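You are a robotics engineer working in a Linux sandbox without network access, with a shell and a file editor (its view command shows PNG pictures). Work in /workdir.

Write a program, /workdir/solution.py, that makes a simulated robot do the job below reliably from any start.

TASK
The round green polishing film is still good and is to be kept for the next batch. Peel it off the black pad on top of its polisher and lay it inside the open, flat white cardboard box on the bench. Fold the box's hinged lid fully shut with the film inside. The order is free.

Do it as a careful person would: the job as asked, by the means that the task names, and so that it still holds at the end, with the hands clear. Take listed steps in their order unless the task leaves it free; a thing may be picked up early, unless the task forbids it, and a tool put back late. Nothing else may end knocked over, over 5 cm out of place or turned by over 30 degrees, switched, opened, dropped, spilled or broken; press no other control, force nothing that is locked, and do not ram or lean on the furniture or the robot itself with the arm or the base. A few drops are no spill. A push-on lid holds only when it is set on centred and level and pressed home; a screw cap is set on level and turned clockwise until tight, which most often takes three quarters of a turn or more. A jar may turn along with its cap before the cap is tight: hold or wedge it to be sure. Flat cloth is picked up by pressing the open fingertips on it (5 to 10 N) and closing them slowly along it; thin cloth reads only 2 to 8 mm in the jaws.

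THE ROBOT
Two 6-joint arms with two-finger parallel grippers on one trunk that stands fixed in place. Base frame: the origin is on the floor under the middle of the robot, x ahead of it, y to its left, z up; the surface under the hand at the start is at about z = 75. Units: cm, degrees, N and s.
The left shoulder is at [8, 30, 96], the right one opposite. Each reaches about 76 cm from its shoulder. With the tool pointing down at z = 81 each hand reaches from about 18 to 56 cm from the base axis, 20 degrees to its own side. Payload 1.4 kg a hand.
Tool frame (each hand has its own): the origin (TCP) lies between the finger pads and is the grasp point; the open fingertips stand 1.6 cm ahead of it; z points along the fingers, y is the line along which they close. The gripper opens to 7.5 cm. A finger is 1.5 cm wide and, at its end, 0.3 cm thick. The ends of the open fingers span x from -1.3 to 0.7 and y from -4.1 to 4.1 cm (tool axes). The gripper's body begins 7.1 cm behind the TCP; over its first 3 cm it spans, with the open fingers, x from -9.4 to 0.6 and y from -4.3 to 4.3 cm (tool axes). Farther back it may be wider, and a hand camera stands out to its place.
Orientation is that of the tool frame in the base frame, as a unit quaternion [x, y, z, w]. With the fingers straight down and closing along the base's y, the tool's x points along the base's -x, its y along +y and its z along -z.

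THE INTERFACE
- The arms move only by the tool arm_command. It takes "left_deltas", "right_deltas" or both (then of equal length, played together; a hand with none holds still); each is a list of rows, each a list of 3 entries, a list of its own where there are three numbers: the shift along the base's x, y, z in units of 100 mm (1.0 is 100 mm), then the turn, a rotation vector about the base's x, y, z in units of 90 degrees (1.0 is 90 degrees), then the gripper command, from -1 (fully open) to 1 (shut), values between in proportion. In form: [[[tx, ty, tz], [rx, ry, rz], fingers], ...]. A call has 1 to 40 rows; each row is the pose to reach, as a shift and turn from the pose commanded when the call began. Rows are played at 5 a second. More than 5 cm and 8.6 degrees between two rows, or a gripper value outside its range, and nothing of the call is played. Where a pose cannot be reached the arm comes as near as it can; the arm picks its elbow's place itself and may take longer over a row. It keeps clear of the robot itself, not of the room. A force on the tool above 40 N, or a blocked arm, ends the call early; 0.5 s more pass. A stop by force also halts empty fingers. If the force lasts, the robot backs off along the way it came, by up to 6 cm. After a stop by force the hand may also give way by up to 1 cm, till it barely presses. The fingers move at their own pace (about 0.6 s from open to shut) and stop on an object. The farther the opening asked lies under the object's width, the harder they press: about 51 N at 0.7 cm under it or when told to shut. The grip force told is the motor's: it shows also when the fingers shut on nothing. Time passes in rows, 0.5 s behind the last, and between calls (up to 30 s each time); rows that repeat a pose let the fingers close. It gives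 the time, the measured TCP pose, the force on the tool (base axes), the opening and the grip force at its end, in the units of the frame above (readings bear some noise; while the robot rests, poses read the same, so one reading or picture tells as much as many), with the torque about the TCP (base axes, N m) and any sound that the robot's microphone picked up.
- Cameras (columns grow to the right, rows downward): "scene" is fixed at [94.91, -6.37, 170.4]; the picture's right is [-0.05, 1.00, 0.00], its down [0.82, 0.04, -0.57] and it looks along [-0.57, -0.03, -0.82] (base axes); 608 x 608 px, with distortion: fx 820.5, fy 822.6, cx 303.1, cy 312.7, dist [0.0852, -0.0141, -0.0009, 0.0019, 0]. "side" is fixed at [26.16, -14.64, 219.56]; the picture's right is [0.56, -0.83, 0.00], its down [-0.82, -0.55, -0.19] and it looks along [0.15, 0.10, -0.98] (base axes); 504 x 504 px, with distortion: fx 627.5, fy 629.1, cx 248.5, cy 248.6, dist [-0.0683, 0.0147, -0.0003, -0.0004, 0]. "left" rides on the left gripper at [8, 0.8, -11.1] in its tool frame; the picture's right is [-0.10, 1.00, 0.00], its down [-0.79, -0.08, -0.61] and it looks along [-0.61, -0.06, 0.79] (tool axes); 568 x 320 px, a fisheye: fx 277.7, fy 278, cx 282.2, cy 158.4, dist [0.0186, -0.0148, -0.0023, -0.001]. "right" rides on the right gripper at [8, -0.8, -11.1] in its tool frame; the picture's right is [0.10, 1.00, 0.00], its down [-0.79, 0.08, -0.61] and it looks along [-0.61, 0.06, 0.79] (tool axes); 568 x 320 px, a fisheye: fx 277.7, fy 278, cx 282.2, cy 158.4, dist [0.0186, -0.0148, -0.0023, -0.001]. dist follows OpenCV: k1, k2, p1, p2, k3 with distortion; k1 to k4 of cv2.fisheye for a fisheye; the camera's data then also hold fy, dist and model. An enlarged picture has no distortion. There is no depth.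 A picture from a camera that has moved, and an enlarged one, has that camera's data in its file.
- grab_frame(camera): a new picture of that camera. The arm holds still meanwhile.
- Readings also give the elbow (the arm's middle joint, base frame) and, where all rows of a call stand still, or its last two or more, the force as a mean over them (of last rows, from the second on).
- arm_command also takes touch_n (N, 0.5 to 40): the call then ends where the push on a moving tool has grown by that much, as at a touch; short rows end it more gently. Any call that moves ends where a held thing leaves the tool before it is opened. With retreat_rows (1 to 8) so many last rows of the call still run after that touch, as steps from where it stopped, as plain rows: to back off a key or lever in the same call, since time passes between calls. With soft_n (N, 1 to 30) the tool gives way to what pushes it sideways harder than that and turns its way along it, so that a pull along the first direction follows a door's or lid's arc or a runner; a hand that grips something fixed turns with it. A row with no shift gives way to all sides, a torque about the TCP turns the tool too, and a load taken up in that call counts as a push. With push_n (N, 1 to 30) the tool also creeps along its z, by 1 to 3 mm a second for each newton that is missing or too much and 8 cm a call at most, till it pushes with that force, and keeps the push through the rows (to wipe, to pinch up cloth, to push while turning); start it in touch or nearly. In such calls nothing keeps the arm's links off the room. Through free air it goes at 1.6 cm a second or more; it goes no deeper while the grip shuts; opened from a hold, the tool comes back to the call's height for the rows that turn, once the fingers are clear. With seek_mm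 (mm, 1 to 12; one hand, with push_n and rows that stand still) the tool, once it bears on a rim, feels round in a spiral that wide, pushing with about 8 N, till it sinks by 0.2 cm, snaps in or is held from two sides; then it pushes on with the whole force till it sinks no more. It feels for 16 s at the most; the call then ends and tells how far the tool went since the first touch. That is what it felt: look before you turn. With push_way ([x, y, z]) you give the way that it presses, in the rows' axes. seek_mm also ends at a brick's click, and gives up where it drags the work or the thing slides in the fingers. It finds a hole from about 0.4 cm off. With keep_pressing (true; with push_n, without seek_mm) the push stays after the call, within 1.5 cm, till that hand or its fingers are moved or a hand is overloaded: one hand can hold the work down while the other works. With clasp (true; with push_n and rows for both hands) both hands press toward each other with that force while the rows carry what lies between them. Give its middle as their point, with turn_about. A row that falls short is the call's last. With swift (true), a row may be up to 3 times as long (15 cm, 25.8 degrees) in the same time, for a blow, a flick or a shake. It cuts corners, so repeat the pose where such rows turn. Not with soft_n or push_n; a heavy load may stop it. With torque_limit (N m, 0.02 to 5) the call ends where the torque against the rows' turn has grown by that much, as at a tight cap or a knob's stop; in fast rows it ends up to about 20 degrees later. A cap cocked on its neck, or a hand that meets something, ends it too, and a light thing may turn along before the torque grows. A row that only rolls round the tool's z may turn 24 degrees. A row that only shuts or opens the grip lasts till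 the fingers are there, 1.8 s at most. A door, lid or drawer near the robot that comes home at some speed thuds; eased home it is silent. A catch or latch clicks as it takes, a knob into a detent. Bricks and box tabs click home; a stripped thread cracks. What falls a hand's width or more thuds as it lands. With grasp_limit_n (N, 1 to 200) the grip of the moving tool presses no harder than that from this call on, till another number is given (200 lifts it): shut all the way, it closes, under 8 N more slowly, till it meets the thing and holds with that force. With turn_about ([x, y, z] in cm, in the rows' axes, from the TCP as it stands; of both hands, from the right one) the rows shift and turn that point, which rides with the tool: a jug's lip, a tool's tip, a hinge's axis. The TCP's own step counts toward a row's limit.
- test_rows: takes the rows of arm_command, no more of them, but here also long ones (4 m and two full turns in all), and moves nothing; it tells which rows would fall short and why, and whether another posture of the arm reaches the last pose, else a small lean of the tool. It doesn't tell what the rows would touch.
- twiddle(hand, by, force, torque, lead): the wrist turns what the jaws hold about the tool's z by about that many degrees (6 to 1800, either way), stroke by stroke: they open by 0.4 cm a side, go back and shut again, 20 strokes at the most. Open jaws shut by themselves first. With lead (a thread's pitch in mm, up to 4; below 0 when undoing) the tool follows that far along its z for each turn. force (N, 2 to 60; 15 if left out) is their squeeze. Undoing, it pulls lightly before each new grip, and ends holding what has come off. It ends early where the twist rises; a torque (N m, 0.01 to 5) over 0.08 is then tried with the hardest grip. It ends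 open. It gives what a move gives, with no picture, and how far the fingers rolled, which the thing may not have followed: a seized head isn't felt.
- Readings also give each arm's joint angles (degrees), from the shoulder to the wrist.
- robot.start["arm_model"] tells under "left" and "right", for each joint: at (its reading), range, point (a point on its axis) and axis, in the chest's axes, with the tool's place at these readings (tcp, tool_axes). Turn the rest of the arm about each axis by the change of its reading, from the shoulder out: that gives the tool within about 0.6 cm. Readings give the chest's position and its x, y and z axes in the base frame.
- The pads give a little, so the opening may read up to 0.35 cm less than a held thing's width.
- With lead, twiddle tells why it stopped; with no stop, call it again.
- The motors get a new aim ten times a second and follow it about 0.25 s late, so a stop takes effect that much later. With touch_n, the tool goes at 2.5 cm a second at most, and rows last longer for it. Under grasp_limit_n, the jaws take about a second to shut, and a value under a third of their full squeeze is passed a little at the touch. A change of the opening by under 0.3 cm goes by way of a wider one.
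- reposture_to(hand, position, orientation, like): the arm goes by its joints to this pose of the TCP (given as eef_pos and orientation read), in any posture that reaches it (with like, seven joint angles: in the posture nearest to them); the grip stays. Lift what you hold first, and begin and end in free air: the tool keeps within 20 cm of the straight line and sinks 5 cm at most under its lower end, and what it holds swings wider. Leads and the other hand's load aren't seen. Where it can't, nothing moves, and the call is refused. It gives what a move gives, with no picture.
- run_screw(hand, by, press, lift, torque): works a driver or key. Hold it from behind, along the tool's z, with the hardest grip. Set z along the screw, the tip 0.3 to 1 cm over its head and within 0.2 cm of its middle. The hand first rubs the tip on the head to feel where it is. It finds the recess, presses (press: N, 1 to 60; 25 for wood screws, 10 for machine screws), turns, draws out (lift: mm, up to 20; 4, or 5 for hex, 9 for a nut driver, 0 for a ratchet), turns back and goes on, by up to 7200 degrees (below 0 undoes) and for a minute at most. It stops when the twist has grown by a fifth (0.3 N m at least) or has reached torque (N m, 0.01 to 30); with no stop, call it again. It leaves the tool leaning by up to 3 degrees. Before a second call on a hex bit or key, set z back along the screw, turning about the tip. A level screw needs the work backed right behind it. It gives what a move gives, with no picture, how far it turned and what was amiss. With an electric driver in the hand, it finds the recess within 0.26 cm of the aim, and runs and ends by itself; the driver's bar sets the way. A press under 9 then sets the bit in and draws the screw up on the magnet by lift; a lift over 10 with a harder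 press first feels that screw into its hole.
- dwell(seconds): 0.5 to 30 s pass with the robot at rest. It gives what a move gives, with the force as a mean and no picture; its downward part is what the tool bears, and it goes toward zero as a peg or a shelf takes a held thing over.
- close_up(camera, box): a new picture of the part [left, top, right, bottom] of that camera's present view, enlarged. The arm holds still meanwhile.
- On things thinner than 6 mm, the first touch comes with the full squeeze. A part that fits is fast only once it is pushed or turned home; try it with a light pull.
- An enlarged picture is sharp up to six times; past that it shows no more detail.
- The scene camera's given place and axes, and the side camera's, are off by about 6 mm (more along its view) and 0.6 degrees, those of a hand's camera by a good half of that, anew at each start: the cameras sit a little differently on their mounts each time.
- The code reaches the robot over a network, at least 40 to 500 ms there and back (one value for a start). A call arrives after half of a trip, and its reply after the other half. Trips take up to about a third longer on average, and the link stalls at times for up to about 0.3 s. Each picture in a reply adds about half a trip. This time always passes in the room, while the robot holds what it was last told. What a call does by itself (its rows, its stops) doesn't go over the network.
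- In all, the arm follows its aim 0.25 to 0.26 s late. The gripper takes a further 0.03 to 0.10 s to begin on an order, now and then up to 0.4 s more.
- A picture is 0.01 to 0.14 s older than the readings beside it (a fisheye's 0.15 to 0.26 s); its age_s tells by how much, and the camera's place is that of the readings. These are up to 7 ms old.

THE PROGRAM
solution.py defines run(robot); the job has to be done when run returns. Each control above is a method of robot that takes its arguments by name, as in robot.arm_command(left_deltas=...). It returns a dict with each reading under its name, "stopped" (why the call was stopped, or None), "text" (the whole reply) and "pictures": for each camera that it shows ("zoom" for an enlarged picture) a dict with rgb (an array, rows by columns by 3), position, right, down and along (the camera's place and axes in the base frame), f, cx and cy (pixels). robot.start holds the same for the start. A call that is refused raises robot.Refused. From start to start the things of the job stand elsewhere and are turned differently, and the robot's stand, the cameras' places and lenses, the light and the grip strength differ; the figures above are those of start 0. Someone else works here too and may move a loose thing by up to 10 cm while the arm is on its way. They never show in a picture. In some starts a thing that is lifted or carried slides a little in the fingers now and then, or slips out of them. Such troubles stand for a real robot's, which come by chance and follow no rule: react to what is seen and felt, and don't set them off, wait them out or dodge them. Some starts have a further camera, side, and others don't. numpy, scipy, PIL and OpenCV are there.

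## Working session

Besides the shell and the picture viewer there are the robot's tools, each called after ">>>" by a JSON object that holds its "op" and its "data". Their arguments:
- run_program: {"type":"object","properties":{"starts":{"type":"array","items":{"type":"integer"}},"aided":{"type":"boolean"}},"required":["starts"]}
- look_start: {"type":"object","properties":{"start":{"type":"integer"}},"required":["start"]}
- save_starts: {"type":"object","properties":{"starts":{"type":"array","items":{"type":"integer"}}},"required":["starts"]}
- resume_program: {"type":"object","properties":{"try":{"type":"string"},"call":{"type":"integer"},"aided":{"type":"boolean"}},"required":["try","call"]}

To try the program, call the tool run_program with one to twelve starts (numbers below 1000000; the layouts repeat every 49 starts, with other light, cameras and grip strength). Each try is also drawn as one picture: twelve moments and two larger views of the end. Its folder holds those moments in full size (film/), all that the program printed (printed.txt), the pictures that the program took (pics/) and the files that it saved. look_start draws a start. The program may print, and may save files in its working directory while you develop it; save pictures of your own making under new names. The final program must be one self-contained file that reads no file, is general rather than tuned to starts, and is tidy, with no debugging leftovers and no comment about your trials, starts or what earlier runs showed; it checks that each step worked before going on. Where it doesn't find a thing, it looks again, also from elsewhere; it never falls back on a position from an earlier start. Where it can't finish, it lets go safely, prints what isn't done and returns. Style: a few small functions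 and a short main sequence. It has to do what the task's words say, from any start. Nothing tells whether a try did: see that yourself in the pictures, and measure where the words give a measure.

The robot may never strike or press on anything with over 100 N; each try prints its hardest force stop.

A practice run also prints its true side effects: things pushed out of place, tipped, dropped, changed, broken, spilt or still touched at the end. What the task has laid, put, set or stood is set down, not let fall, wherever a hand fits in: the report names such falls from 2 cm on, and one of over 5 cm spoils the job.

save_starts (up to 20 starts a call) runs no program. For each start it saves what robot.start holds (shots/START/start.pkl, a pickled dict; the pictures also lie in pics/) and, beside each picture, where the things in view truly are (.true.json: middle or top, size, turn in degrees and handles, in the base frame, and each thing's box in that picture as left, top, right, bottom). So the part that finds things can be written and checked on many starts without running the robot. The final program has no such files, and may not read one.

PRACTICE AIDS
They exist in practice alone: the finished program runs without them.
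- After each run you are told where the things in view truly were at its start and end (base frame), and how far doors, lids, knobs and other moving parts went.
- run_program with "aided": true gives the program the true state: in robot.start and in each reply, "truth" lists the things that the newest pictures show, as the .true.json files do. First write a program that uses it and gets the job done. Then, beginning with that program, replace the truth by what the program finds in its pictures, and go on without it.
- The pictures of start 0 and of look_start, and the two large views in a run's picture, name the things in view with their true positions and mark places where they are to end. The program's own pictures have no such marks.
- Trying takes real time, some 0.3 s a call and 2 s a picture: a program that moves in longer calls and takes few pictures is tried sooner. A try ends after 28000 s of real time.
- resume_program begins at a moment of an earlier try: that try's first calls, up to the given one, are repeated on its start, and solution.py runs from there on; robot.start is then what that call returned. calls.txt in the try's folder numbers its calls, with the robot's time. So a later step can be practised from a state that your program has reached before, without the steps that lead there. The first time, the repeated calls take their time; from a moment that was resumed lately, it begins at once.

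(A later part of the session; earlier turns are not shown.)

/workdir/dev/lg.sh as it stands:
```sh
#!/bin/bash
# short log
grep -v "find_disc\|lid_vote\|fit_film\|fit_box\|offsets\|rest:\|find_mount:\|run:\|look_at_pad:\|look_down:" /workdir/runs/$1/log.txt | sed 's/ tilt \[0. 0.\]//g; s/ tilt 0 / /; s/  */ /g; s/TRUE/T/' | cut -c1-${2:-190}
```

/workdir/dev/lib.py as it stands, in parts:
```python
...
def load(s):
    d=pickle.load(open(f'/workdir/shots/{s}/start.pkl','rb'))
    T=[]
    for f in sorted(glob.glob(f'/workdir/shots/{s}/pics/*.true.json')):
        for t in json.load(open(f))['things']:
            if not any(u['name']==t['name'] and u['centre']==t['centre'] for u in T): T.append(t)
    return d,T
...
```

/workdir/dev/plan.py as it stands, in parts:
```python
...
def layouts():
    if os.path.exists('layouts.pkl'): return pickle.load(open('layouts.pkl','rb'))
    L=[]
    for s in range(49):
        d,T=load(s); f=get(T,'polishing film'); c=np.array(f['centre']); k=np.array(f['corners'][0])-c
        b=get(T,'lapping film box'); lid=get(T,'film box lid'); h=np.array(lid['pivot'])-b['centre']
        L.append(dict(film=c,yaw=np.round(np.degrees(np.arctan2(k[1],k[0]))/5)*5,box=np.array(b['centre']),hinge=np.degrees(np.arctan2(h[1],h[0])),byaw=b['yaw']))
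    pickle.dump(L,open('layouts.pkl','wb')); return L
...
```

```bash
cd /workdir/dev/p; cat t_fold.py t_shut.py t_rest.py t_cal.py t_plan2.py x_stroke.py
```

```text
from t_cal import *
exec(open('e_steps.py').read())
class A: offsets=np.zeros(6)
def plan(arm,pad,box):
    def behind_lid(angle, aside, R, off=0.5): return tip_at(lid_frame(box, angle).out([12.5, aside, -off]), R)
    options=[]
    for heading, tilt, roll, aside in product(range(0, 360, 30), (10, 20, 35, 50, 65), (90, -90, 0), (0, -4, 4)):
        R = tool(box.yaw + heading, tilt, roll * arm.side)
        arc = [behind_lid(125,aside,R,5.5)]+[behind_lid(angle, aside, R) for angle in range(120, -1, -15)]
        lean = R.apply(UP) - tool(box.yaw + 180, 20, 0).apply(UP)
        options.append((3 * np.linalg.norm(lean) + abs(aside) / 5 + (roll != 90) * 0.4,[arc[0].shifted(8 * UP), *arc],(heading,tilt,roll,aside)))
    try: r=choose(arm,[o[:2] for o in options],polisher_blocks(pad))
    except GiveUp: return 'none'
    o=[o for o in options if o[1] is r][0]
    return '%s pen %.1f reach %.1f clear %.1f'%(o[2],o[0],min(spare_reach(joints(arm.side,p)) for p in r),clearance(np.vstack([p.out(hand_points(0)) for p in r]),polisher_blocks(pad)))
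def job(s):
    l=L[s]; side=1 if l['film'][1]>0 else -1; pad=level(l['film'],l['yaw']); box=level([*l['box'][:2],75],l['hinge']); o=[]
    for sd in (side,-side):
        a=A(); a.side=sd; o.append(plan(a,pad,box))
    return '%2d box %3.0f %3.0f d %2.0f in pad %3.0f %3.0f hinge %4.0f | %s | %s'%(s,*box.p[:2],np.hypot(box.p[0]-6,box.p[1]-30*side),*pad.into(box.p)[:2],(l['hinge']-l['yaw']+180)%360-180,*o)
import multiprocessing as mp
with mp.Pool(2) as p: print('\n'.join(p.map(job,range(49))))
from t_cal import *
import re
def fit_lid(view, frame, doubt, image):
    normals = np.repeat([way(azimuth) for azimuth in range(0, 360, 90)], 12, axis=0)
    tangents = np.cross(UP, normals)
    points = 7.05 * normals + np.tile(np.linspace(-6, 6, 12), 4)[:, None] * tangents
    return fit_outline(view, image, frame, points, tangents * 0.5, doubt, False)
ims=[]
for r in ('015_start0','015_start7','016_start0','016_start13','016_start16','016_start19'):
    f=sorted(glob.glob(f'/workdir/runs/{r}/pics/*zoom.png'))[-1]; pic=loadpic(f); v=View(pic,I)
    t=open(f'/workdir/runs/{r}/log.txt').read().strip().split('\n')[-1]; m=re.search(r'box (\[.*?\]).*hinge (\S+) lid (\S+)',t); c=eval(m[1]); box=level([c[0],c[1],75],float(m[2]))
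    top=find_squares(v,box.out(1.5*UP),5,7.0,box.yaw+np.arange(-15,16,3),0.4)[0]
    im=pic['rgb'][:,:,::-1].copy(); o=[]
    for image,col in ((np.where(np.isfinite(v.grey),pic['rgb'][...,2],np.nan).astype(np.float32),(0,0,255)),(v.grey,(0,160,0))):
        lid,clear=fit_lid(v,top,1.5,image); o.append('%s tilt %s clear %s'%(lid.p,np.degrees(lid.R.inv().apply(UP)[:2]).round(1),clear.reshape(4,-1).mean(1)))
        cv2.polylines(im,[v.pixels(lid.out(np.array([[1,1,0],[1,-1,0],[-1,-1,0],[-1,1,0]])*7.05)).round().astype(np.int32)],True,col,1)
    g=v.sample(v.green,grid(top,8,.25)); print(r,m[3],top.p,o,np.nanmedian(g),np.nanpercentile(g,99.5))
    cv2.imwrite(f'/tmp/{r}.png',im); ims.append(f'/tmp/{r}.png')
import os; os.system('python3 ../mont.py ../m.png 3 520 '+' '.join(ims))
from t_cal import *
import plan
for rad,az,z,tilt in ((25,0,101,20),(25,35,101,20),(20,25,101,20),(18,25,104,20),(18,15,104,20),(20,20,108,30),(18,0,104,20)):
    o=[]
    for side in (1,-1):
        P=Frame([6,30*side,z]+rad*way(az*side),tool(az*side,tilt,0)); q=joints(side,P)
        r=sorted((plan.clear(L[s],side,P.p,P.R,0),s) for s in range(49))
        o.append((np.degrees(q).round(),[(float(a[0]),a[1],b) for a,b in r[:3]]))
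    print(rad,az,z,tilt,o)
for s in (10,16,19,22,24,46):
    for side in (1,-1):
        print(s,side,[plan.clear(L[s],side,np.array([6,30*side,113])+36*way(h),tool(h,62,90*side),0)[:2] for h in (0,-20*side,-30*side)])
import sys,time,glob,pickle; sys.path.insert(0,'..')
for f in ('a_head','b_see','c_plan'): exec(open(f+'.py').read())
from lib import loadpic
np.set_printoptions(precision=2,suppress=True,linewidth=200)
L=pickle.load(open('../layouts.pkl','rb')); I=level([0,0,0])
def tcp(pic,side):
    cam=np.array([[-0.10*side,1,0],[-.79,-.08*side,-.61],[-.61,-.06*side,.79]])
    R=Rot.align_vectors(np.array([pic['right'],pic['down'],pic['along']]),cam)[0]
    return Frame(pic['position']-R.apply([8,.8*side,-11.1]),R)
def sightings(s):
    l=L[s]; side=1 if l['film'][1]>0 else -1; box=level([*l['box'][:2],75],l['hinge'])
    f=sorted(x for x in glob.glob(f'/workdir/runs/013_start{s}/pics/*.png') if '000_' not in x)
    S=[]
    for k in (0,1,2):
        P=tcp(loadpic(f[2*k]),side); v=View(loadpic(f[2*k+1]),I)
        if k==1:
            sc,f0=find_disc(v,l["film"],8,np.arange(95,109.)); g,sup=fit_film(v,f0,2); X=level(l['film'])
        else:
            sq=find_squares(v,box.p+1.4*UP,5,6.9,box.yaw+np.arange(-6,7,3),0.6)
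            g,sup=fit_box(v,Frame(sq[0].p-1.4*UP,sq[0].R),2); X=box
        S.append((joints(side,P),P.inverse().carry(g),X,k,g))
    return side,S
if __name__=='__main__':
  for s in (0,13,16,19,23,29,34,7):
    side,S=sightings(s)
    def res(d,w=True):
        o=[]
        for q,loc,X,k,g in S:
            T=tool_pose(side,q+d).carry(loc); r=np.r_[T.p-X.p,np.degrees(T.R.apply(UP)[:2]),((T.yaw-X.yaw+180)%360-180)*(k!=1)]
            o.append(r*([[.5,.5,.5,.05,.05,.3],[1,1,1,.3,.3,0],[1,1,1,.3,.3,.3]][k] if w else 1))
        return np.concatenate(o+[np.degrees(d)*.05]) if w else o
    d=least_squares(res,np.zeros(6)).x
    print(s,np.degrees(d).round(1)); 
    for a,b in zip(res(np.zeros(6),False),res(d,False)): print('    raw',a.round(1),' fit',b.round(1))
from t_cal import *
CORNER=np.array([0.7,0,1.6]); seen=set()
for s in range(49):
    l=L[s]; side=1 if l['film'][1]>0 else -1; pad=level(l['film'],l['yaw']); B=polisher_blocks(pad); H=hand_points(0); out=[]
    if s not in (0,5,15,16,19,24,46,21): continue
    for tilt in (66,72,78,82):
      o=[]
      for start in (2,3.3,4.5):
        best=(-9,)
        for face,aslant,skew in product((-90,0,90),(-15,0,15),(-30,-15,0,15,30)):
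            inward=pad.yaw+face+aslant; R=tool(inward+skew,tilt,0); w=-way(inward)
            t=Frame(pad.p+start*w-R.apply(CORNER),R); e=t.shifted((7-start)*w); P=[t,e,t.shifted(1.5*UP),t.shifted(8*UP+7*w)]
            el=np.degrees(min(joints(side,p)[2] for p in P))
            r=min(spare_reach(joints(side,p)) for p in P)
            if r>best[0]:
                c=clearance(np.vstack([p.out(H) for p in P]),B)
                if min(r,c)>best[0]: best=(min(r,c),el,c)
        o.append('%2.0f,%.1f'%best[1:] if best[0]>0 else '  -   ')
      out.append('/'.join(o))
    print('%2d'%s,'  |  '.join(out))
SHOTS=[]
def experiment(arm,pad,_):
    outward=-way(pad.yaw); film=look_at_pad(arm,pad)
    for tilt,lead,step in ((72,1.1,.3),(72,1.4,.3),(72,1.8,.3),(66,1.4,.3),(78,1.4,.3),(72,1.4,.12),(72,1.4,.7),(72,2.3,.3)):
        R=tool(pad.yaw,tilt,0); back=(film.p-pad.p)@outward>1.5
        for sign in ([-1] if back else [])+[1]:
            touch=Frame(pad.p+(2.5 if sign>0 else 5.5)*outward-R.apply(TIP+[.7,0,0]),R); stroke=sign*outward*4
            arm.swing(touch.shifted(9*UP+6*outward)); arm.move(touch.shifted(4*UP+2*outward),touch.shifted(1.5*UP))
            arm.move(touch,step=.3); arm.press(lead if sign>0 else 1.3); a=arm.pose.out(TIP+[.7,0,0]); l0=arm.pose.p[2]-arm.aim.p[2]
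            arm.move(arm.aim.shifted(stroke),step=step if sign>0 else .3); b=arm.pose.out(TIP+[.7,0,0]); l1=arm.pose.p[2]-arm.aim.p[2]; F=arm.o[arm.name+'_wrist_force']
            arm.move(touch.shifted(stroke-sign*.8*outward+4*UP),step=.5); arm.move(touch.shifted(9*UP+6*outward))
            new=look_at_pad(arm,pad); log('EXP',tilt,lead,step,sign,'lags %.1f %.1f'%(l0,l1),'tip',(a-pad.p)[::2],(b-pad.p)[::2],'film moved',(new.p-film.p)[:2],'at',(new.p-pad.p)[:2]); film=new
```

```bash
cd /workdir; ls runs; dev/lg.sh 016_start13 170 | head -120
```

```text
004_start2
005_start2
006_start2
007_start2
008_start2
009_start2
010_start2
011_start2
012_start2
013_start0
013_start13
013_start16
013_start19
013_start23
013_start29
013_start34
013_start7
014_start0
014_start7
015_start0
015_start7
016_start0
016_start13
016_start16
016_start19
017_start0
018_start0
019_start0
T film [71.8, 3.1, 101.9] top 101.9 box [43.9, 6.2, 75.7] yaw 83.0 hinge 173 lid 125.0
 #3 find_pad -> <[ 71.47 2.09 101.84] yaw 0.2> T film [71.8, 3.1, 101.9] top 101.9 box [43.9, 6.2, 75.7] yaw 83.0 hinge 173 lid 125.0
 #10 fit_fingers -> <[-0.05 0.04 0.41] yaw -0.3 tilt [-0.2 -0.2]> clear 0.77 [0.75 0.77 0.76 0.78] 
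 #14 on_bench -> <[43.39 5.7 75.06] yaw 176.7> T film [71.8, 3.1, 101.9] top 101.9 box [43.9, 6.2, 75.7] yaw 83.0 hinge 173 lid 125.0
 #14 find_box -> <[43.39 5.7 75.06] yaw 176.7> T film [71.8, 3.1, 101.9] top 101.9 box [43.9, 6.2, 75.7] yaw 83.0 hinge 173 lid 125.0
 #18 sight_film -> <[ 72.78 3.23 100.54] yaw -0.3 tilt [1.9 2.7]> T film [71.8, 3.1, 101.9] top 101.9 box [43.9, 6.2, 75.7] yaw 83.0 hinge 173 lid 125.0
 choose pen 1.93 reach 3.4 clear 3.2 heading 0 tilt 72 q [-31. 40. 39. 112. -30. -11.]
 #21 sight_film -> <[ 72.1 1.86 101.61] yaw 0.4 tilt [0.2 0.1]> T film [71.8, 3.1, 101.9] top 101.9 box [43.9, 6.2, 75.7] yaw 83.0 hinge 173 lid 125.0
#22 slide_film:570 l t 56.3 cmd [ 61.01 1.97 110.31] lag [-0.06 0.24 0.33] dR [-0.1 -0.2 -0. ] w 0.0 F [-6.6 5.7 -5.2]
#23 slide_film:571 l t 59.2 cmd [ 67.01 1.99 102.81] lag [-0.44 0.02 0.56] dR [-0.1 -0.2 0.2] w 0.0 F [-6.5 2. -0.5]
#24 slide_film:572 l t 64.7 cmd [63.31 1.98 99.81] lag [1.35 0.05 3.24] dR [-3.4 -5.7 0.8] w 0.0 F [ 9. -3.1 2.8]
#25 slide_film:573 l t 67.4 cmd [ 64.11 1.98 104.31] lag [-0.07 0.26 0.53] dR [-0.1 -0.6 0.5] w 0.0 F [-11.8 7.5 -4. ]
#26 slide_film:574 l t 69.5 cmd [ 61.01 1.97 110.31] lag [ 0.27 -0.15 -1.41] dR [ 0.8 1.1 -0.3] w 0.0 F [-0.1 0.4 -2. ]
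 #29 sight_film -> <[ 69.99 2.08 101.68] yaw 0.1 tilt [0.1 0. ]> T film [69.7, 3.2, 101.9] top 101.9 box [43.9, 6.2, 75.7] yaw 83.0 hinge 173 lid 125.0
#30 slide_film:570 l t 79.9 cmd [ 61.01 1.97 110.31] lag [-0.15 0.23 0.41] dR [-0. -0. -0.3] w 0.0 F [ 2.5 -1.1 1.9]
#31 slide_film:571 l t 82.8 cmd [ 67.01 1.99 102.81] lag [-0.37 -0.11 0.61] dR [-0.4 -0.3 0.1] w 0.0 F [-6.4 3.5 -0.2]
#32 slide_film:572 l t 87.9 cmd [64. 1.98 99.81] lag [ 1.26 -0.09 3.24] dR [-3.6 -5.6 0.2] w 0.0 F [ 5.4 -1.4 3.2]
#33 slide_film:573 l t 90.6 cmd [ 64.8 1.98 104.31] lag [-0.06 0.26 0.63] dR [-0.4 -0.8 0.3] w 0.0 F [-6.6 4.3 -2.3]
#34 slide_film:574 l t 93.0 cmd [ 61.01 1.97 110.31] lag [ 0.31 0.03 -1.29] dR [ 0.5 0.8 -0.4] w 0.0 F [-2.8 2.7 -4. ]
 #37 sight_film -> <[ 68.29 2.56 101.64] yaw -0.1 tilt [-0.4 0. ]> T film [68.1, 3.7, 101.9] top 101.9 box [43.9, 6.2, 75.7] yaw 83.0 hinge 173 lid 125.0
 #37 slide_film -> <[ 68.29 2.56 101.64] yaw -0.1 tilt [-0.4 0. ]> T film [68.1, 3.7, 101.9] top 101.9 box [43.9, 6.2, 75.7] yaw 83.0 hinge 173 lid 125.0
 choose pen 0.00 reach 9.8 clear 2.2 heading -8 tilt 72 q [-36. 53. 70. 93. -26. 81.]
#38 peel_film:588 l t 101.2 cmd [ 54.03 4.68 112.29] lag [ 0.32 -0.17 -0.56] dR [ 0.4 0.9 -0. ] w 0.0 F [ 6. -3.7 1.8]
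#39 peel_film:589 l t 103.3 cmd [ 57.49 4.16 106.29] lag [-0.19 -0.05 0.72] dR [-0.3 -0.3 0.3] w 0.0 F [-2.7 1.7 1.9]
 #41 sight_film -> <[ 68.23 2.44 101.73] yaw -0.3 tilt [-0.3 0.5]> T film [68.1, 3.7, 101.9] top 101.9 box [43.9, 6.2, 75.7] yaw 83.0 hinge 173 lid 125.0
#42 peel_film:592+ l t 106.8 cmd [ 58.91 3.82 102.37] lag [-0.15 -0.11 0.84] dR [-0.6 -0.4 0.2] w 2.17 F [ 0. -1.3 2.7]
#43 peel_film:592+ l t 107.9 cmd [ 59.06 3.93 101.53] lag [-0.08 -0.16 0.83] dR [-0.4 -0.6 -0.1] w 2.17 F [-0.1 -0.7 2.1]
#44 peel_film:593+ l t 109.8 cmd [ 61.88 3.38 102.37] lag [-0.31 0.05 0.27] dR [-0.3 -0.2 0.1] w 2.17 F [-4.4 2.7 -0.6]
#45 peel_film:593+ l t 110.7 cmd [ 62.19 3.33 102.1 ] lag [-0.44 0.04 0.12] dR [-0.3 -0.2 0.2] w 2.17 F [-5.6 2.8 -0.3]
#46 peel_film:593+ l t 111.6 cmd [ 62.32 3.34 102.25] lag [-0.32 -0.09 0.29] dR [-0.7 -0.3 -0.1] w 2.17 F [-5.7 2.6 -2.3]
#47 peel_film:593+ l t 112.5 cmd [ 62.19 3.48 102.08] lag [-0.21 -0.11 0.36] dR [-0.7 -0.4 -0.1] w 2.17 F [-6.9 4.4 -0.7]
#48 peel_film:595 l t 114.3 cmd [ 62.19 3.48 102.08] lag [-0.2 -0.11 0.46] dR [-0.8 -0.5 -0.2] w 0.14 F [-0.3 0.2 0.9]
 snap T film [68.1, 3.7, 101.9] top 102.4 box [43.9, 6.2, 75.7] yaw 83.0 hinge 173 lid 125.0
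#51 peel_film:596 l t 117.3 cmd [ 62.19 3.48 106.08] lag [-0.05 -0.14 -1.34] dR [ 0.2 0.8 -0.2] w 0.14 F [ 0.2 -1. -3.4]
#52 peel_film:597 l t 120.4 cmd [ 54.03 4.68 112.29] lag [ 0.47 -0.09 -0.26] dR [-0.2 0. 0. ] w 0.14 F [ 7.2 -5.8 2.4]
 #52 peel_film -> True T film [59.4, 4.9, 108.4] top 112.1 box [43.9, 6.2, 75.7] yaw 83.0 hinge 173 lid 125.0
 #57 on_bench -> <[43.84 5.97 75.19] yaw 173.0> T film [48.9, 9.7, 98.9] top 104.4 box [43.9, 6.2, 75.7] yaw 83.0 hinge 173 lid 125.0
 #57 find_box -> <[43.84 5.97 75.19] yaw 173.0> T film [48.9, 9.7, 98.9] top 104.4 box [43.9, 6.2, 75.7] yaw 83.0 hinge 173 lid 125.0
 choose pen 0.80 reach 7.1 clear 2.0 heading -7 tilt 20 q [-41. 60. 62. 161. -11. 58.]
#58 lay_film:619 l t 136.4 cmd [44.5 5.89 94.96] lag [-0.01 0.17 0.22] dR [-0.3 -0.5 -0.4] w 0.14 F [-4.2 4.2 -1.3]
#59 lay_film:621+ l t 139.8 cmd [44.5 5.89 88.96] lag [ 0.14 -0.22 0.7 ] dR [-0.5 -0.7 -0.3] w 0.14 F [ 2.7 -1.6 1.8]
#60 lay_film:621+ l t 140.8 cmd [44.36 6.11 88.26] lag [ 0.19 -0.25 0.81] dR [-0.6 -0.8 -0.3] w 0.14 F [-1.7 1.6 0.8]
 #62 on_bench -> <[43.88 5.57 74.92] yaw 172.2> T film [46.0, 6.2, 83.0] top 89.1 box [43.9, 6.2, 75.7] yaw 83.0 hinge 173 lid 125.0
#63 lay_film:621+ l t 143.2 cmd [44.53 5.48 86.69] lag [ 0.26 -0.08 0.73] dR [-0.3 -0.7 0.1] w 0.14 F [-0.5 -0.9 1.3]
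#64 lay_film:621+ l t 144.3 cmd [44.27 5.56 85.96] lag [ 0.37 -0.09 0.81] dR [-0.5 -1.2 0.3] w 0.14 F [-0.7 0.1 2.7]
 #66 on_bench -> <[43.75 5.45 74.97] yaw 172.1> T film [47.1, 5.8, 80.6] top 86.5 box [43.9, 6.2, 75.7] yaw 83.0 hinge 173 lid 125.0
#67 lay_film:621+ l t 147.6 cmd [41.75 5.73 82.52] lag [ 0.21 -0.09 0.35] dR [-0.2 0.1 -0.2] w 0.14 F [1.7 0.1 1.4]
#68 lay_film:621+ l t 148.5 cmd [41.54 5.82 82.17] lag [ 0.21 -0.11 0.33] dR [-0.4 0.2 -0.4] w 0.14 F [ 2.7 -1. 1.9]
 #70 on_bench -> <[43.69 5.45 74.91] yaw 172.0> T film [45.0, 5.9, 77.2] top 82.2 box [43.9, 6.2, 75.7] yaw 83.0 hinge 173 lid 125.0 inbox [-1.13 0.17 1.5 ]
#71 lay_film:621+ l t 151.4 cmd [40.26 5.94 79.11] lag [ 0.3 -0.21 0.62] dR [-0.6 -0.6 -0.2] w 0.14 F [ 1.4 -1.4 1.9]
#72 lay_film:621+ l t 152.5 cmd [39.96 6.15 78.49] lag [ 0.31 -0.24 0.58] dR [-0.9 -0.6 -0.1] w 0.14 F [0. 0.8 1.8]
 #74 on_bench -> <[43.71 5.36 75.06] yaw 171.8> T film [44.9, 5.9, 76.2] top 78.7 box [43.9, 6.2, 75.7] yaw 83.0 hinge 173 lid 125.0 inbox [-1.03 0.18 0.5 ]
#75 lay_film:627+ l t 154.4 cmd [40.28 5.85 79.27] lag [-0.03 0.1 -0.19] dR [-0.1 0.3 0. ] w 0.14 F [ 2.7 -2.3 -0.9]
#76 lay_film:627+ l t 155.3 cmd [40.32 5.75 79.47] lag [-0.1 0.27 -0.34] dR [0.2 0.5 0.2] w 0.14 F [-2.1 1.8 -0.5]
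#77 lay_film:627+ l t 156.2 cmd [40.38 5.59 79.61] lag [ 0.01 0.19 -0.33] dR [0.1 0.3 0.3] w 0.14 F [ 1.5 0.4 -1.2]
#78 lay_film:628 l t 158.1 cmd [40.38 5.59 79.61] lag [ 0. 0.2 -0.33] dR [0.2 0.4 0.3] w 2.03 F [ 0.9 0.5 -0.7]
 snap T film [44.4, 5.9, 76.3] top 79.5 box [43.9, 6.2, 75.7] yaw 83.0 hinge 173 lid 125.0 inbox [-0.53 0.24 0.6 ]
#81 lay_film:629 l t 161.4 cmd [39.17 5.77 82.89] lag [ 0.16 -0.01 -0.45] dR [-0. 0.3 0.1] w 2.03 F [ 2.5 -1.3 0.5]
#82 lay_film:630 l t 163.7 cmd [44.36 5.27 88.83] lag [-0.17 0.02 0.26] dR [-0.1 -0.7 0. ] w 2.03 F [-5.3 3.5 -0.3]
#83 lay_film:631 l t 165.5 cmd [44.36 5.27 88.83] lag [-0.14 0.01 0.28] dR [-0.1 -0.8 0.1] w 0.0 F [-3.8 3.4 -1.6]
 snap T film [44.2, 5.9, 75.5] top 76.0 box [43.9, 6.2, 75.7] yaw 83.0 hinge 173 lid 125.0 inbox [-0.33 0.26 -0.2 ]
 #85 lay_film -> <[43.71 5.36 75.06] yaw 171.8> T film [44.2, 5.9, 75.5] top 76.0 box [43.9, 6.2, 75.7] yaw 83.0 hinge 173 lid 125.0 inbox [-0.33 0.26 -0.2 ]
 #87 on_bench -> <[43.86 5.71 74.96] yaw 172.3> T film [44.2, 5.9, 75.5] top 76.0 box [43.9, 6.2, 75.7] yaw 83.0 hinge 173 lid 125.0 inbox [-0.33 0.26 -0.2 ]
 #87 film_offset -> <[43.86 5.71 74.96] yaw 172.3> [-0.29 0.27 0.58] T film [44.2, 5.9, 75.5] top 76.0 box [43.9, 6.2, 75.7] yaw 83.0 hinge 173 lid 125.0 inbox [-0.33 0.2
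 choose pen 0.00 reach 7.2 clear 3.9 heading -8 tilt 20 q [-64. 91. 98. 161. -16. 36.]
#88 fold_lid:661 l t 170.7 cmd [ 44.37 5.26 100. ] lag [-0.01 0.11 -0.48] dR [ 0.6 -0. 0.1] w 0.0 F [-2.1 1.6 -2.7]
#89 fold_lid:662 l t 176.6 cmd [24.65 8.32 96.1 ] lag [ 0.07 0.02 -0.09] dR [ 0.4 0.5 -0.1] w 0.0 F [ 1.5 -1.8 1.7]
#90 fold_lid:663 l t 180.1 cmd [27.63 7.91 86.1 ] lag [-0.28 0.26 -0. ] dR [ 0.2 -0.1 -0.1] w 0.0 F [-5.1 4.2 0.9]
#92 fold_lid:664 l t 192.2 cmd [48.28 5.11 78.47] lag [-0.14 -0.07 0.47] dR [ 0. -0.3 0.2] w 0.0 F [-2.6 1.6 0.6]
#93 fold_lid:665 l t 194.5 cmd [48.28 5.11 77.37] lag [ 0.06 -0.14 1.31] dR [-0.3 -0.7 0.4] w 0.0 F [-2.9 0.4 4.7]
#94 fold_lid:666 l t 198.2 cmd [48.28 5.11 84.47] lag [-0.27 0.25 -0.92] dR [0.7 0.6 0.3] w 0.0 F [-0.2 1.1 -2.1]
#95 fold_lid:667 l t 201.1 cmd [48.28 5.11 94.47] lag [-0. 0.06 -0.75] dR [0.7 0.4 0.3] w 0.0 F [ 3.1 -2.9 -1.2]
 #95 fold_lid -> None T film [44.2, 5.9, 75.5] top 76.0 box [43.9, 6.2, 75.7] yaw 83.0 hinge 173 lid -0.0 inbox [-0.33 0.26 -0.2 ]
END T film [44.2, 5.9, 75.5] top 76.0 box [43.9, 6.2, 75.7] yaw 83.0 hinge 173 lid -0.0 inbox [-0.33 0.26 -0.2 ]
```

```bash
cd /workdir; for r in 016_start19 016_start16 016_start0; do echo $r; grep -o "^ *#[0-9]* [a-z_]*\|box \[[^]]*\] yaw [-0-9.]*" runs/$r/log.txt | paste -s | sed 's/\t *#/\n#/g' | grep box.\\[ | awk '{k=$4 $5 $6 $8; if(k!=p) print; p=k}'; done; ls runs/013_start19; cat runs/013_start19/printed.txt | head -30; cat runs/013_start19/calls.txt | cut -c1-150 | head -30; cat dev/p/x_data.py
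```

```text
016_start19
box [58.7, -1.4, 75.7] yaw 33.0
#3 find_pad	box [58.7, -1.4, 75.7] yaw 33.0
#109 fold_lid	box [63.5, 0.6, 75.7] yaw 29.0
016_start16
box [54.0, 3.7, 75.7] yaw 141.0
#3 find_pad	box [54.0, 3.7, 75.7] yaw 141.0
#77 on_bench	box [54.0, 3.7, 75.7] yaw 140.0
#100 fold_lid	box [54.5, 4.0, 75.7] yaw 139.0
016_start0
box [44.7, -15.1, 75.7] yaw -11.0
#3 find_pad	box [44.7, -15.1, 75.7] yaw -11.0
#104 on_bench	box [44.7, -15.1, 75.7] yaw -10.0
#108 on_bench	box [45.1, -15.0, 75.7] yaw -9.0
#113 lay_film	box [45.2, -14.9, 75.7] yaw -9.0
#130 fold_lid	box [45.7, -16.0, 75.7] yaw -6.0
calls.txt
film
film.png
log.txt
pics
printed.txt
solution.py
1 2.7 s arm_command
2 5.3 s arm_command
3 8.5 s arm_command
4 12.6 s arm_command
5 12.7 s grab_frame
6 12.8 s close_up
7 15.3 s arm_command
8 17.3 s arm_command
9 17.4 s grab_frame
10 17.5 s close_up
11 19.5 s arm_command
12 21.9 s arm_command
13 24.4 s arm_command
14 26.6 s arm_command
15 26.6 s grab_frame
16 26.8 s close_up
17 28.8 s arm_command
18 28.9 s grab_frame
def project(p,X):
    c=(np.atleast_2d(X)-p['position'])@np.array([p['right'],p['down'],p['along']]).T
    r=np.hypot(c[:,0],c[:,1]); th=np.arctan2(r,c[:,2])
    return c[:,:2]*(th/r)[:,None]*p['f']+[p['cx'],p['cy']]
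def run(robot):
    _hook(robot)
    f=TRUTH['polishing film']; c=np.array(f['centre']); yaw=np.round(bearing(np.array(f['corners'][0])-c)/5)*5
    side=1 if c[1]>0 else -1
    R=turn('z',yaw); plate=Frame(c+R.apply([-.7,-.3,-3.4]),R)
    b=np.array(TRUTH['lapping film box']['centre']); box=Frame([b[0],b[1],75],turn('z',bearing(np.array(TRUTH['film box lid']['pivot'])-b)))
    a,o=Arm(robot,side),Arm(robot,-side)
    def shot(X,r,zoom=True):
        p=a.picture()
        if zoom:
            u,v=project(p,X)[0]; Q=r*p['f']/np.linalg.norm(X-p['position'])
            robot.close_up(camera=a.name,box=[int(max(0,u-Q)),int(max(0,v-Q)),int(min(568,u+Q)),int(min(320,v+Q))])
    for m in (o,a):
        m.opening=0; m.swing(m.rest_pose(m.radial(m.pose.p)))
    o.swing(o.rest_pose(o.side*35))
    g=c-29*way(yaw); hd=a.radial(g); base=np.array([6,30*side,0]); d=min(np.linalg.norm((g-base)[:2])+2,45)
    hd+=side*np.degrees(9/d)
    a.swing(Frame(base+d*way(hd)+104*UP,tool(hd,38,90*side))); shot(b,19)
    # film look
    az=a.radial(c)
    P=Frame(c-17*way(az)+12*UP,tool(az,62,90*side)); a.swing(Frame(base+36*way(az)+112*UP,P.R)); a.swing(P); shot(c,13)
    a.swing(Frame(base+36*way(az)+112*UP,P.R))
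    a.swing(Frame(base+d*way(hd)+104*UP,tool(hd,38,90*side)))
    blocks=polisher_blocks(plate)+[(lid_frame(box,125),(7.6,0,0),(7.6,7,.1)),(plate,(0,0,-16),(17.6,40,8.5))]
    opts=[]
    for q,tilt in product(range(0,360,15),(0,10,20,30,40,50)):
        R=tool(box.yaw+q,tilt,90*side); v=way(box.yaw+q); z=R.apply(UP)
        opts.append((abs(tilt-40)/25,[Frame(box.p+4.5*v+2*UP-12*z,R),Frame(box.p-3.9*v+3*UP,R)],q,tilt))
    best=choose(side,opts,blocks,1.5); log(best[2:])
    a.swing(best[1][0].shifted(7*UP)); a.move(best[1][0]); shot(b,14)
    a.move(best[1][1].shifted(1.5*UP)); shot(b,14,False)
```

```bash
cd /workdir; for r in 013_start19 013_start34; do cat runs/$r/log.txt | cut -c1-220; done; python3 -c "
import pickle
L=pickle.load(open('dev/layouts.pkl','rb'))
for s in (19,34): print(L[s]['box'],L[s]['hinge'],L[s]['film'])
"; grep -n "box" runs/016_start19/log.txt | head -3 | cut -c1-200
```

```text
run:262 l t 2.7 cmd [ 31.    29.99 101.  ] p [ 31.2   29.99 101.1 ] dR [ 0.2  0.1 -0.2] w 0.0 F [ 5.2 -0.4  2.6]  
run:262 r t 5.3 cmd [ 31.   -29.81 101.  ] p [ 31.27 -29.74 101.  ] dR [ 0.1 -0.3  0.2] w 0.0 F [-0.7 -0.6 -0.5]  
run:263 l t 8.5 cmd [ 26.48  44.34 101.  ] p [ 26.72  44.39 101.08] dR [ 0.  -0.3 -0.4] w 0.0 F [2.  1.2 2.1]  
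run:266 r t 12.6 cmd [ 49.58 -18.78 104.  ] p [ 49.23 -19.13 103.88] dR [-0.1  0.7 -0.2] w 0.0 F [-5.5 -2.4 -2.2]  
run:269 r t 15.3 cmd [ 41.97 -28.63 112.  ] p [ 42.02 -28.46 111.95] dR [0.1 0.7 0.3] w 0.0 F [1.9 1.6 1.6]  
run:269 r t 17.3 cmd [ 57.11 -28.05 113.9 ] p [ 56.87 -27.95 113.94] dR [ 0.4 -0.3 -0.1] w 0.0 F [-5.4 -0.9 -3.7]  
run:270 r t 19.5 cmd [ 41.97 -28.63 112.  ] p [ 42.27 -28.61 112.4 ] dR [ 0.3 -0.6  0.2] w 0.0 F [ 2.5 -0.1  2.6]  
run:271 r t 21.9 cmd [ 49.58 -18.78 104.  ] p [ 49.53 -19.09 104.07] dR [-0.3 -0.5 -0.3] w 0.0 F [-5.9 -2.7 -3.9]  
(270, 40, np.float64(2.1347913758082395))
run:278 r t 24.4 cmd [56.03 -3.19 93.19] p [55.87 -3.57 93.32] dR [-0.4  0.3 -0.6] w 0.0 F [-5.5 -4.3 -0.3]  
run:278 r t 26.6 cmd [56.03 -3.19 86.19] p [56.14 -3.29 86.97] dR [ 0.2 -0.4 -0.4] w 0.0 F [0.6 0.2 2.2]  
run:279 r t 28.8 cmd [55.46 -3.58 79.5 ] p [55.63 -3.54 80.24] dR [ 0.2 -0.3 -0.4] w 0.0 F [-0.7  0.   2.6]  
run:262 l t 2.9 cmd [ 31.    30.03 101.  ] p [ 31.25  30.09 101.08] dR [-0.1 -0.   0. ] w 0.01 F [ 4.3 -1.2  4.2]  
run:262 r t 5.6 cmd [ 31.   -30.18 101.  ] p [ 31.16 -30.16 100.98] dR [-0.1 -0.1  0.2] w 0.0 F [ 1.5 -0.1  1.5]  
run:263 l t 8.9 cmd [ 26.48  44.34 101.  ] p [ 26.63  44.22 101.09] dR [ 0.1  0.  -0.2] w 0.01 F [1.8 0.5 1.7]  
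run:266 r t 13.2 cmd [ 48.11 -14.12 104.  ] p [ 47.9  -14.46 103.87] dR [ 0.2  0.6 -0.2] w 0.0 F [-3.7 -2.5 -2. ]  
run:269 r t 16.3 cmd [ 39.97 -18.08 112.  ] p [ 40.15 -18.12 112.07] dR [-0.2  0.4  0. ] w 0.0 F [2.2 0.2 1.2]  
run:269 r t 18.4 cmd [ 55.76 -12.53 113.9 ] p [ 55.51 -12.43 113.98] dR [ 0.3 -0.2 -0.1] w 0.0 F [-6.7 -1.7 -4.2]  
run:270 r t 21.1 cmd [ 39.97 -18.08 112.  ] p [ 40.54 -18.   112.48] dR [ 0.3 -0.4  0.3] w 0.0 F [5.  0.8 3.2]  
run:271 r t 23.6 cmd [ 48.11 -14.12 104.  ] p [ 48.1  -14.05 104.  ] dR [-0.  -0.3  0.1] w 0.0 F [-4.  -2.  -3.2]  
(285, 40, 3.5)
run:278 r t 26.5 cmd [40.6  -6.03 93.19] p [40.72 -6.   93.67] dR [ 0.4 -0.2  0. ] w 0.0 F [-1.  -0.8  1.9]  
run:278 r t 28.6 cmd [40.6  -6.03 86.19] p [40.7  -5.85 86.64] dR [ 0.4 -0.2  0. ] w 0.0 F [-0.2  1.2  3.8]  
run:279 r t 31.3 cmd [39.93 -6.21 79.5 ] p [40.17 -6.09 79.83] dR [ 0.3 -0.2  0.3] w 0.0 F [ 0.2 -2.   3.8]  
[58.7 -1.4 75.7] 123.91743053697039 [ 74.1 -27.4 101.9]
[43.7 -5.2 75.7] 90.0 [ 71.8  -6.9 101.9]
1:TRUE film [74.1, -27.4, 101.9] top 101.9 box [58.7, -1.4, 75.7] yaw 33.0 tilt 0 hinge 124 lid 125.0
6:   #3 find_pad -> <[ 73.52 -27.19 101.79] yaw -45.8 tilt [0. 0.]> TRUE film [74.1, -27.4, 101.9] top 101.9 box [58.7, -1.4, 75.7] yaw 33.0 tilt 0 hinge 124 lid 125.0
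13:   #14 fit_box -> <[59.03 -1.33 74.89] yaw 33.9 tilt [-0.5  0.5]> clear 0.58 [0.46 0.4  0.71 0.76] 
```

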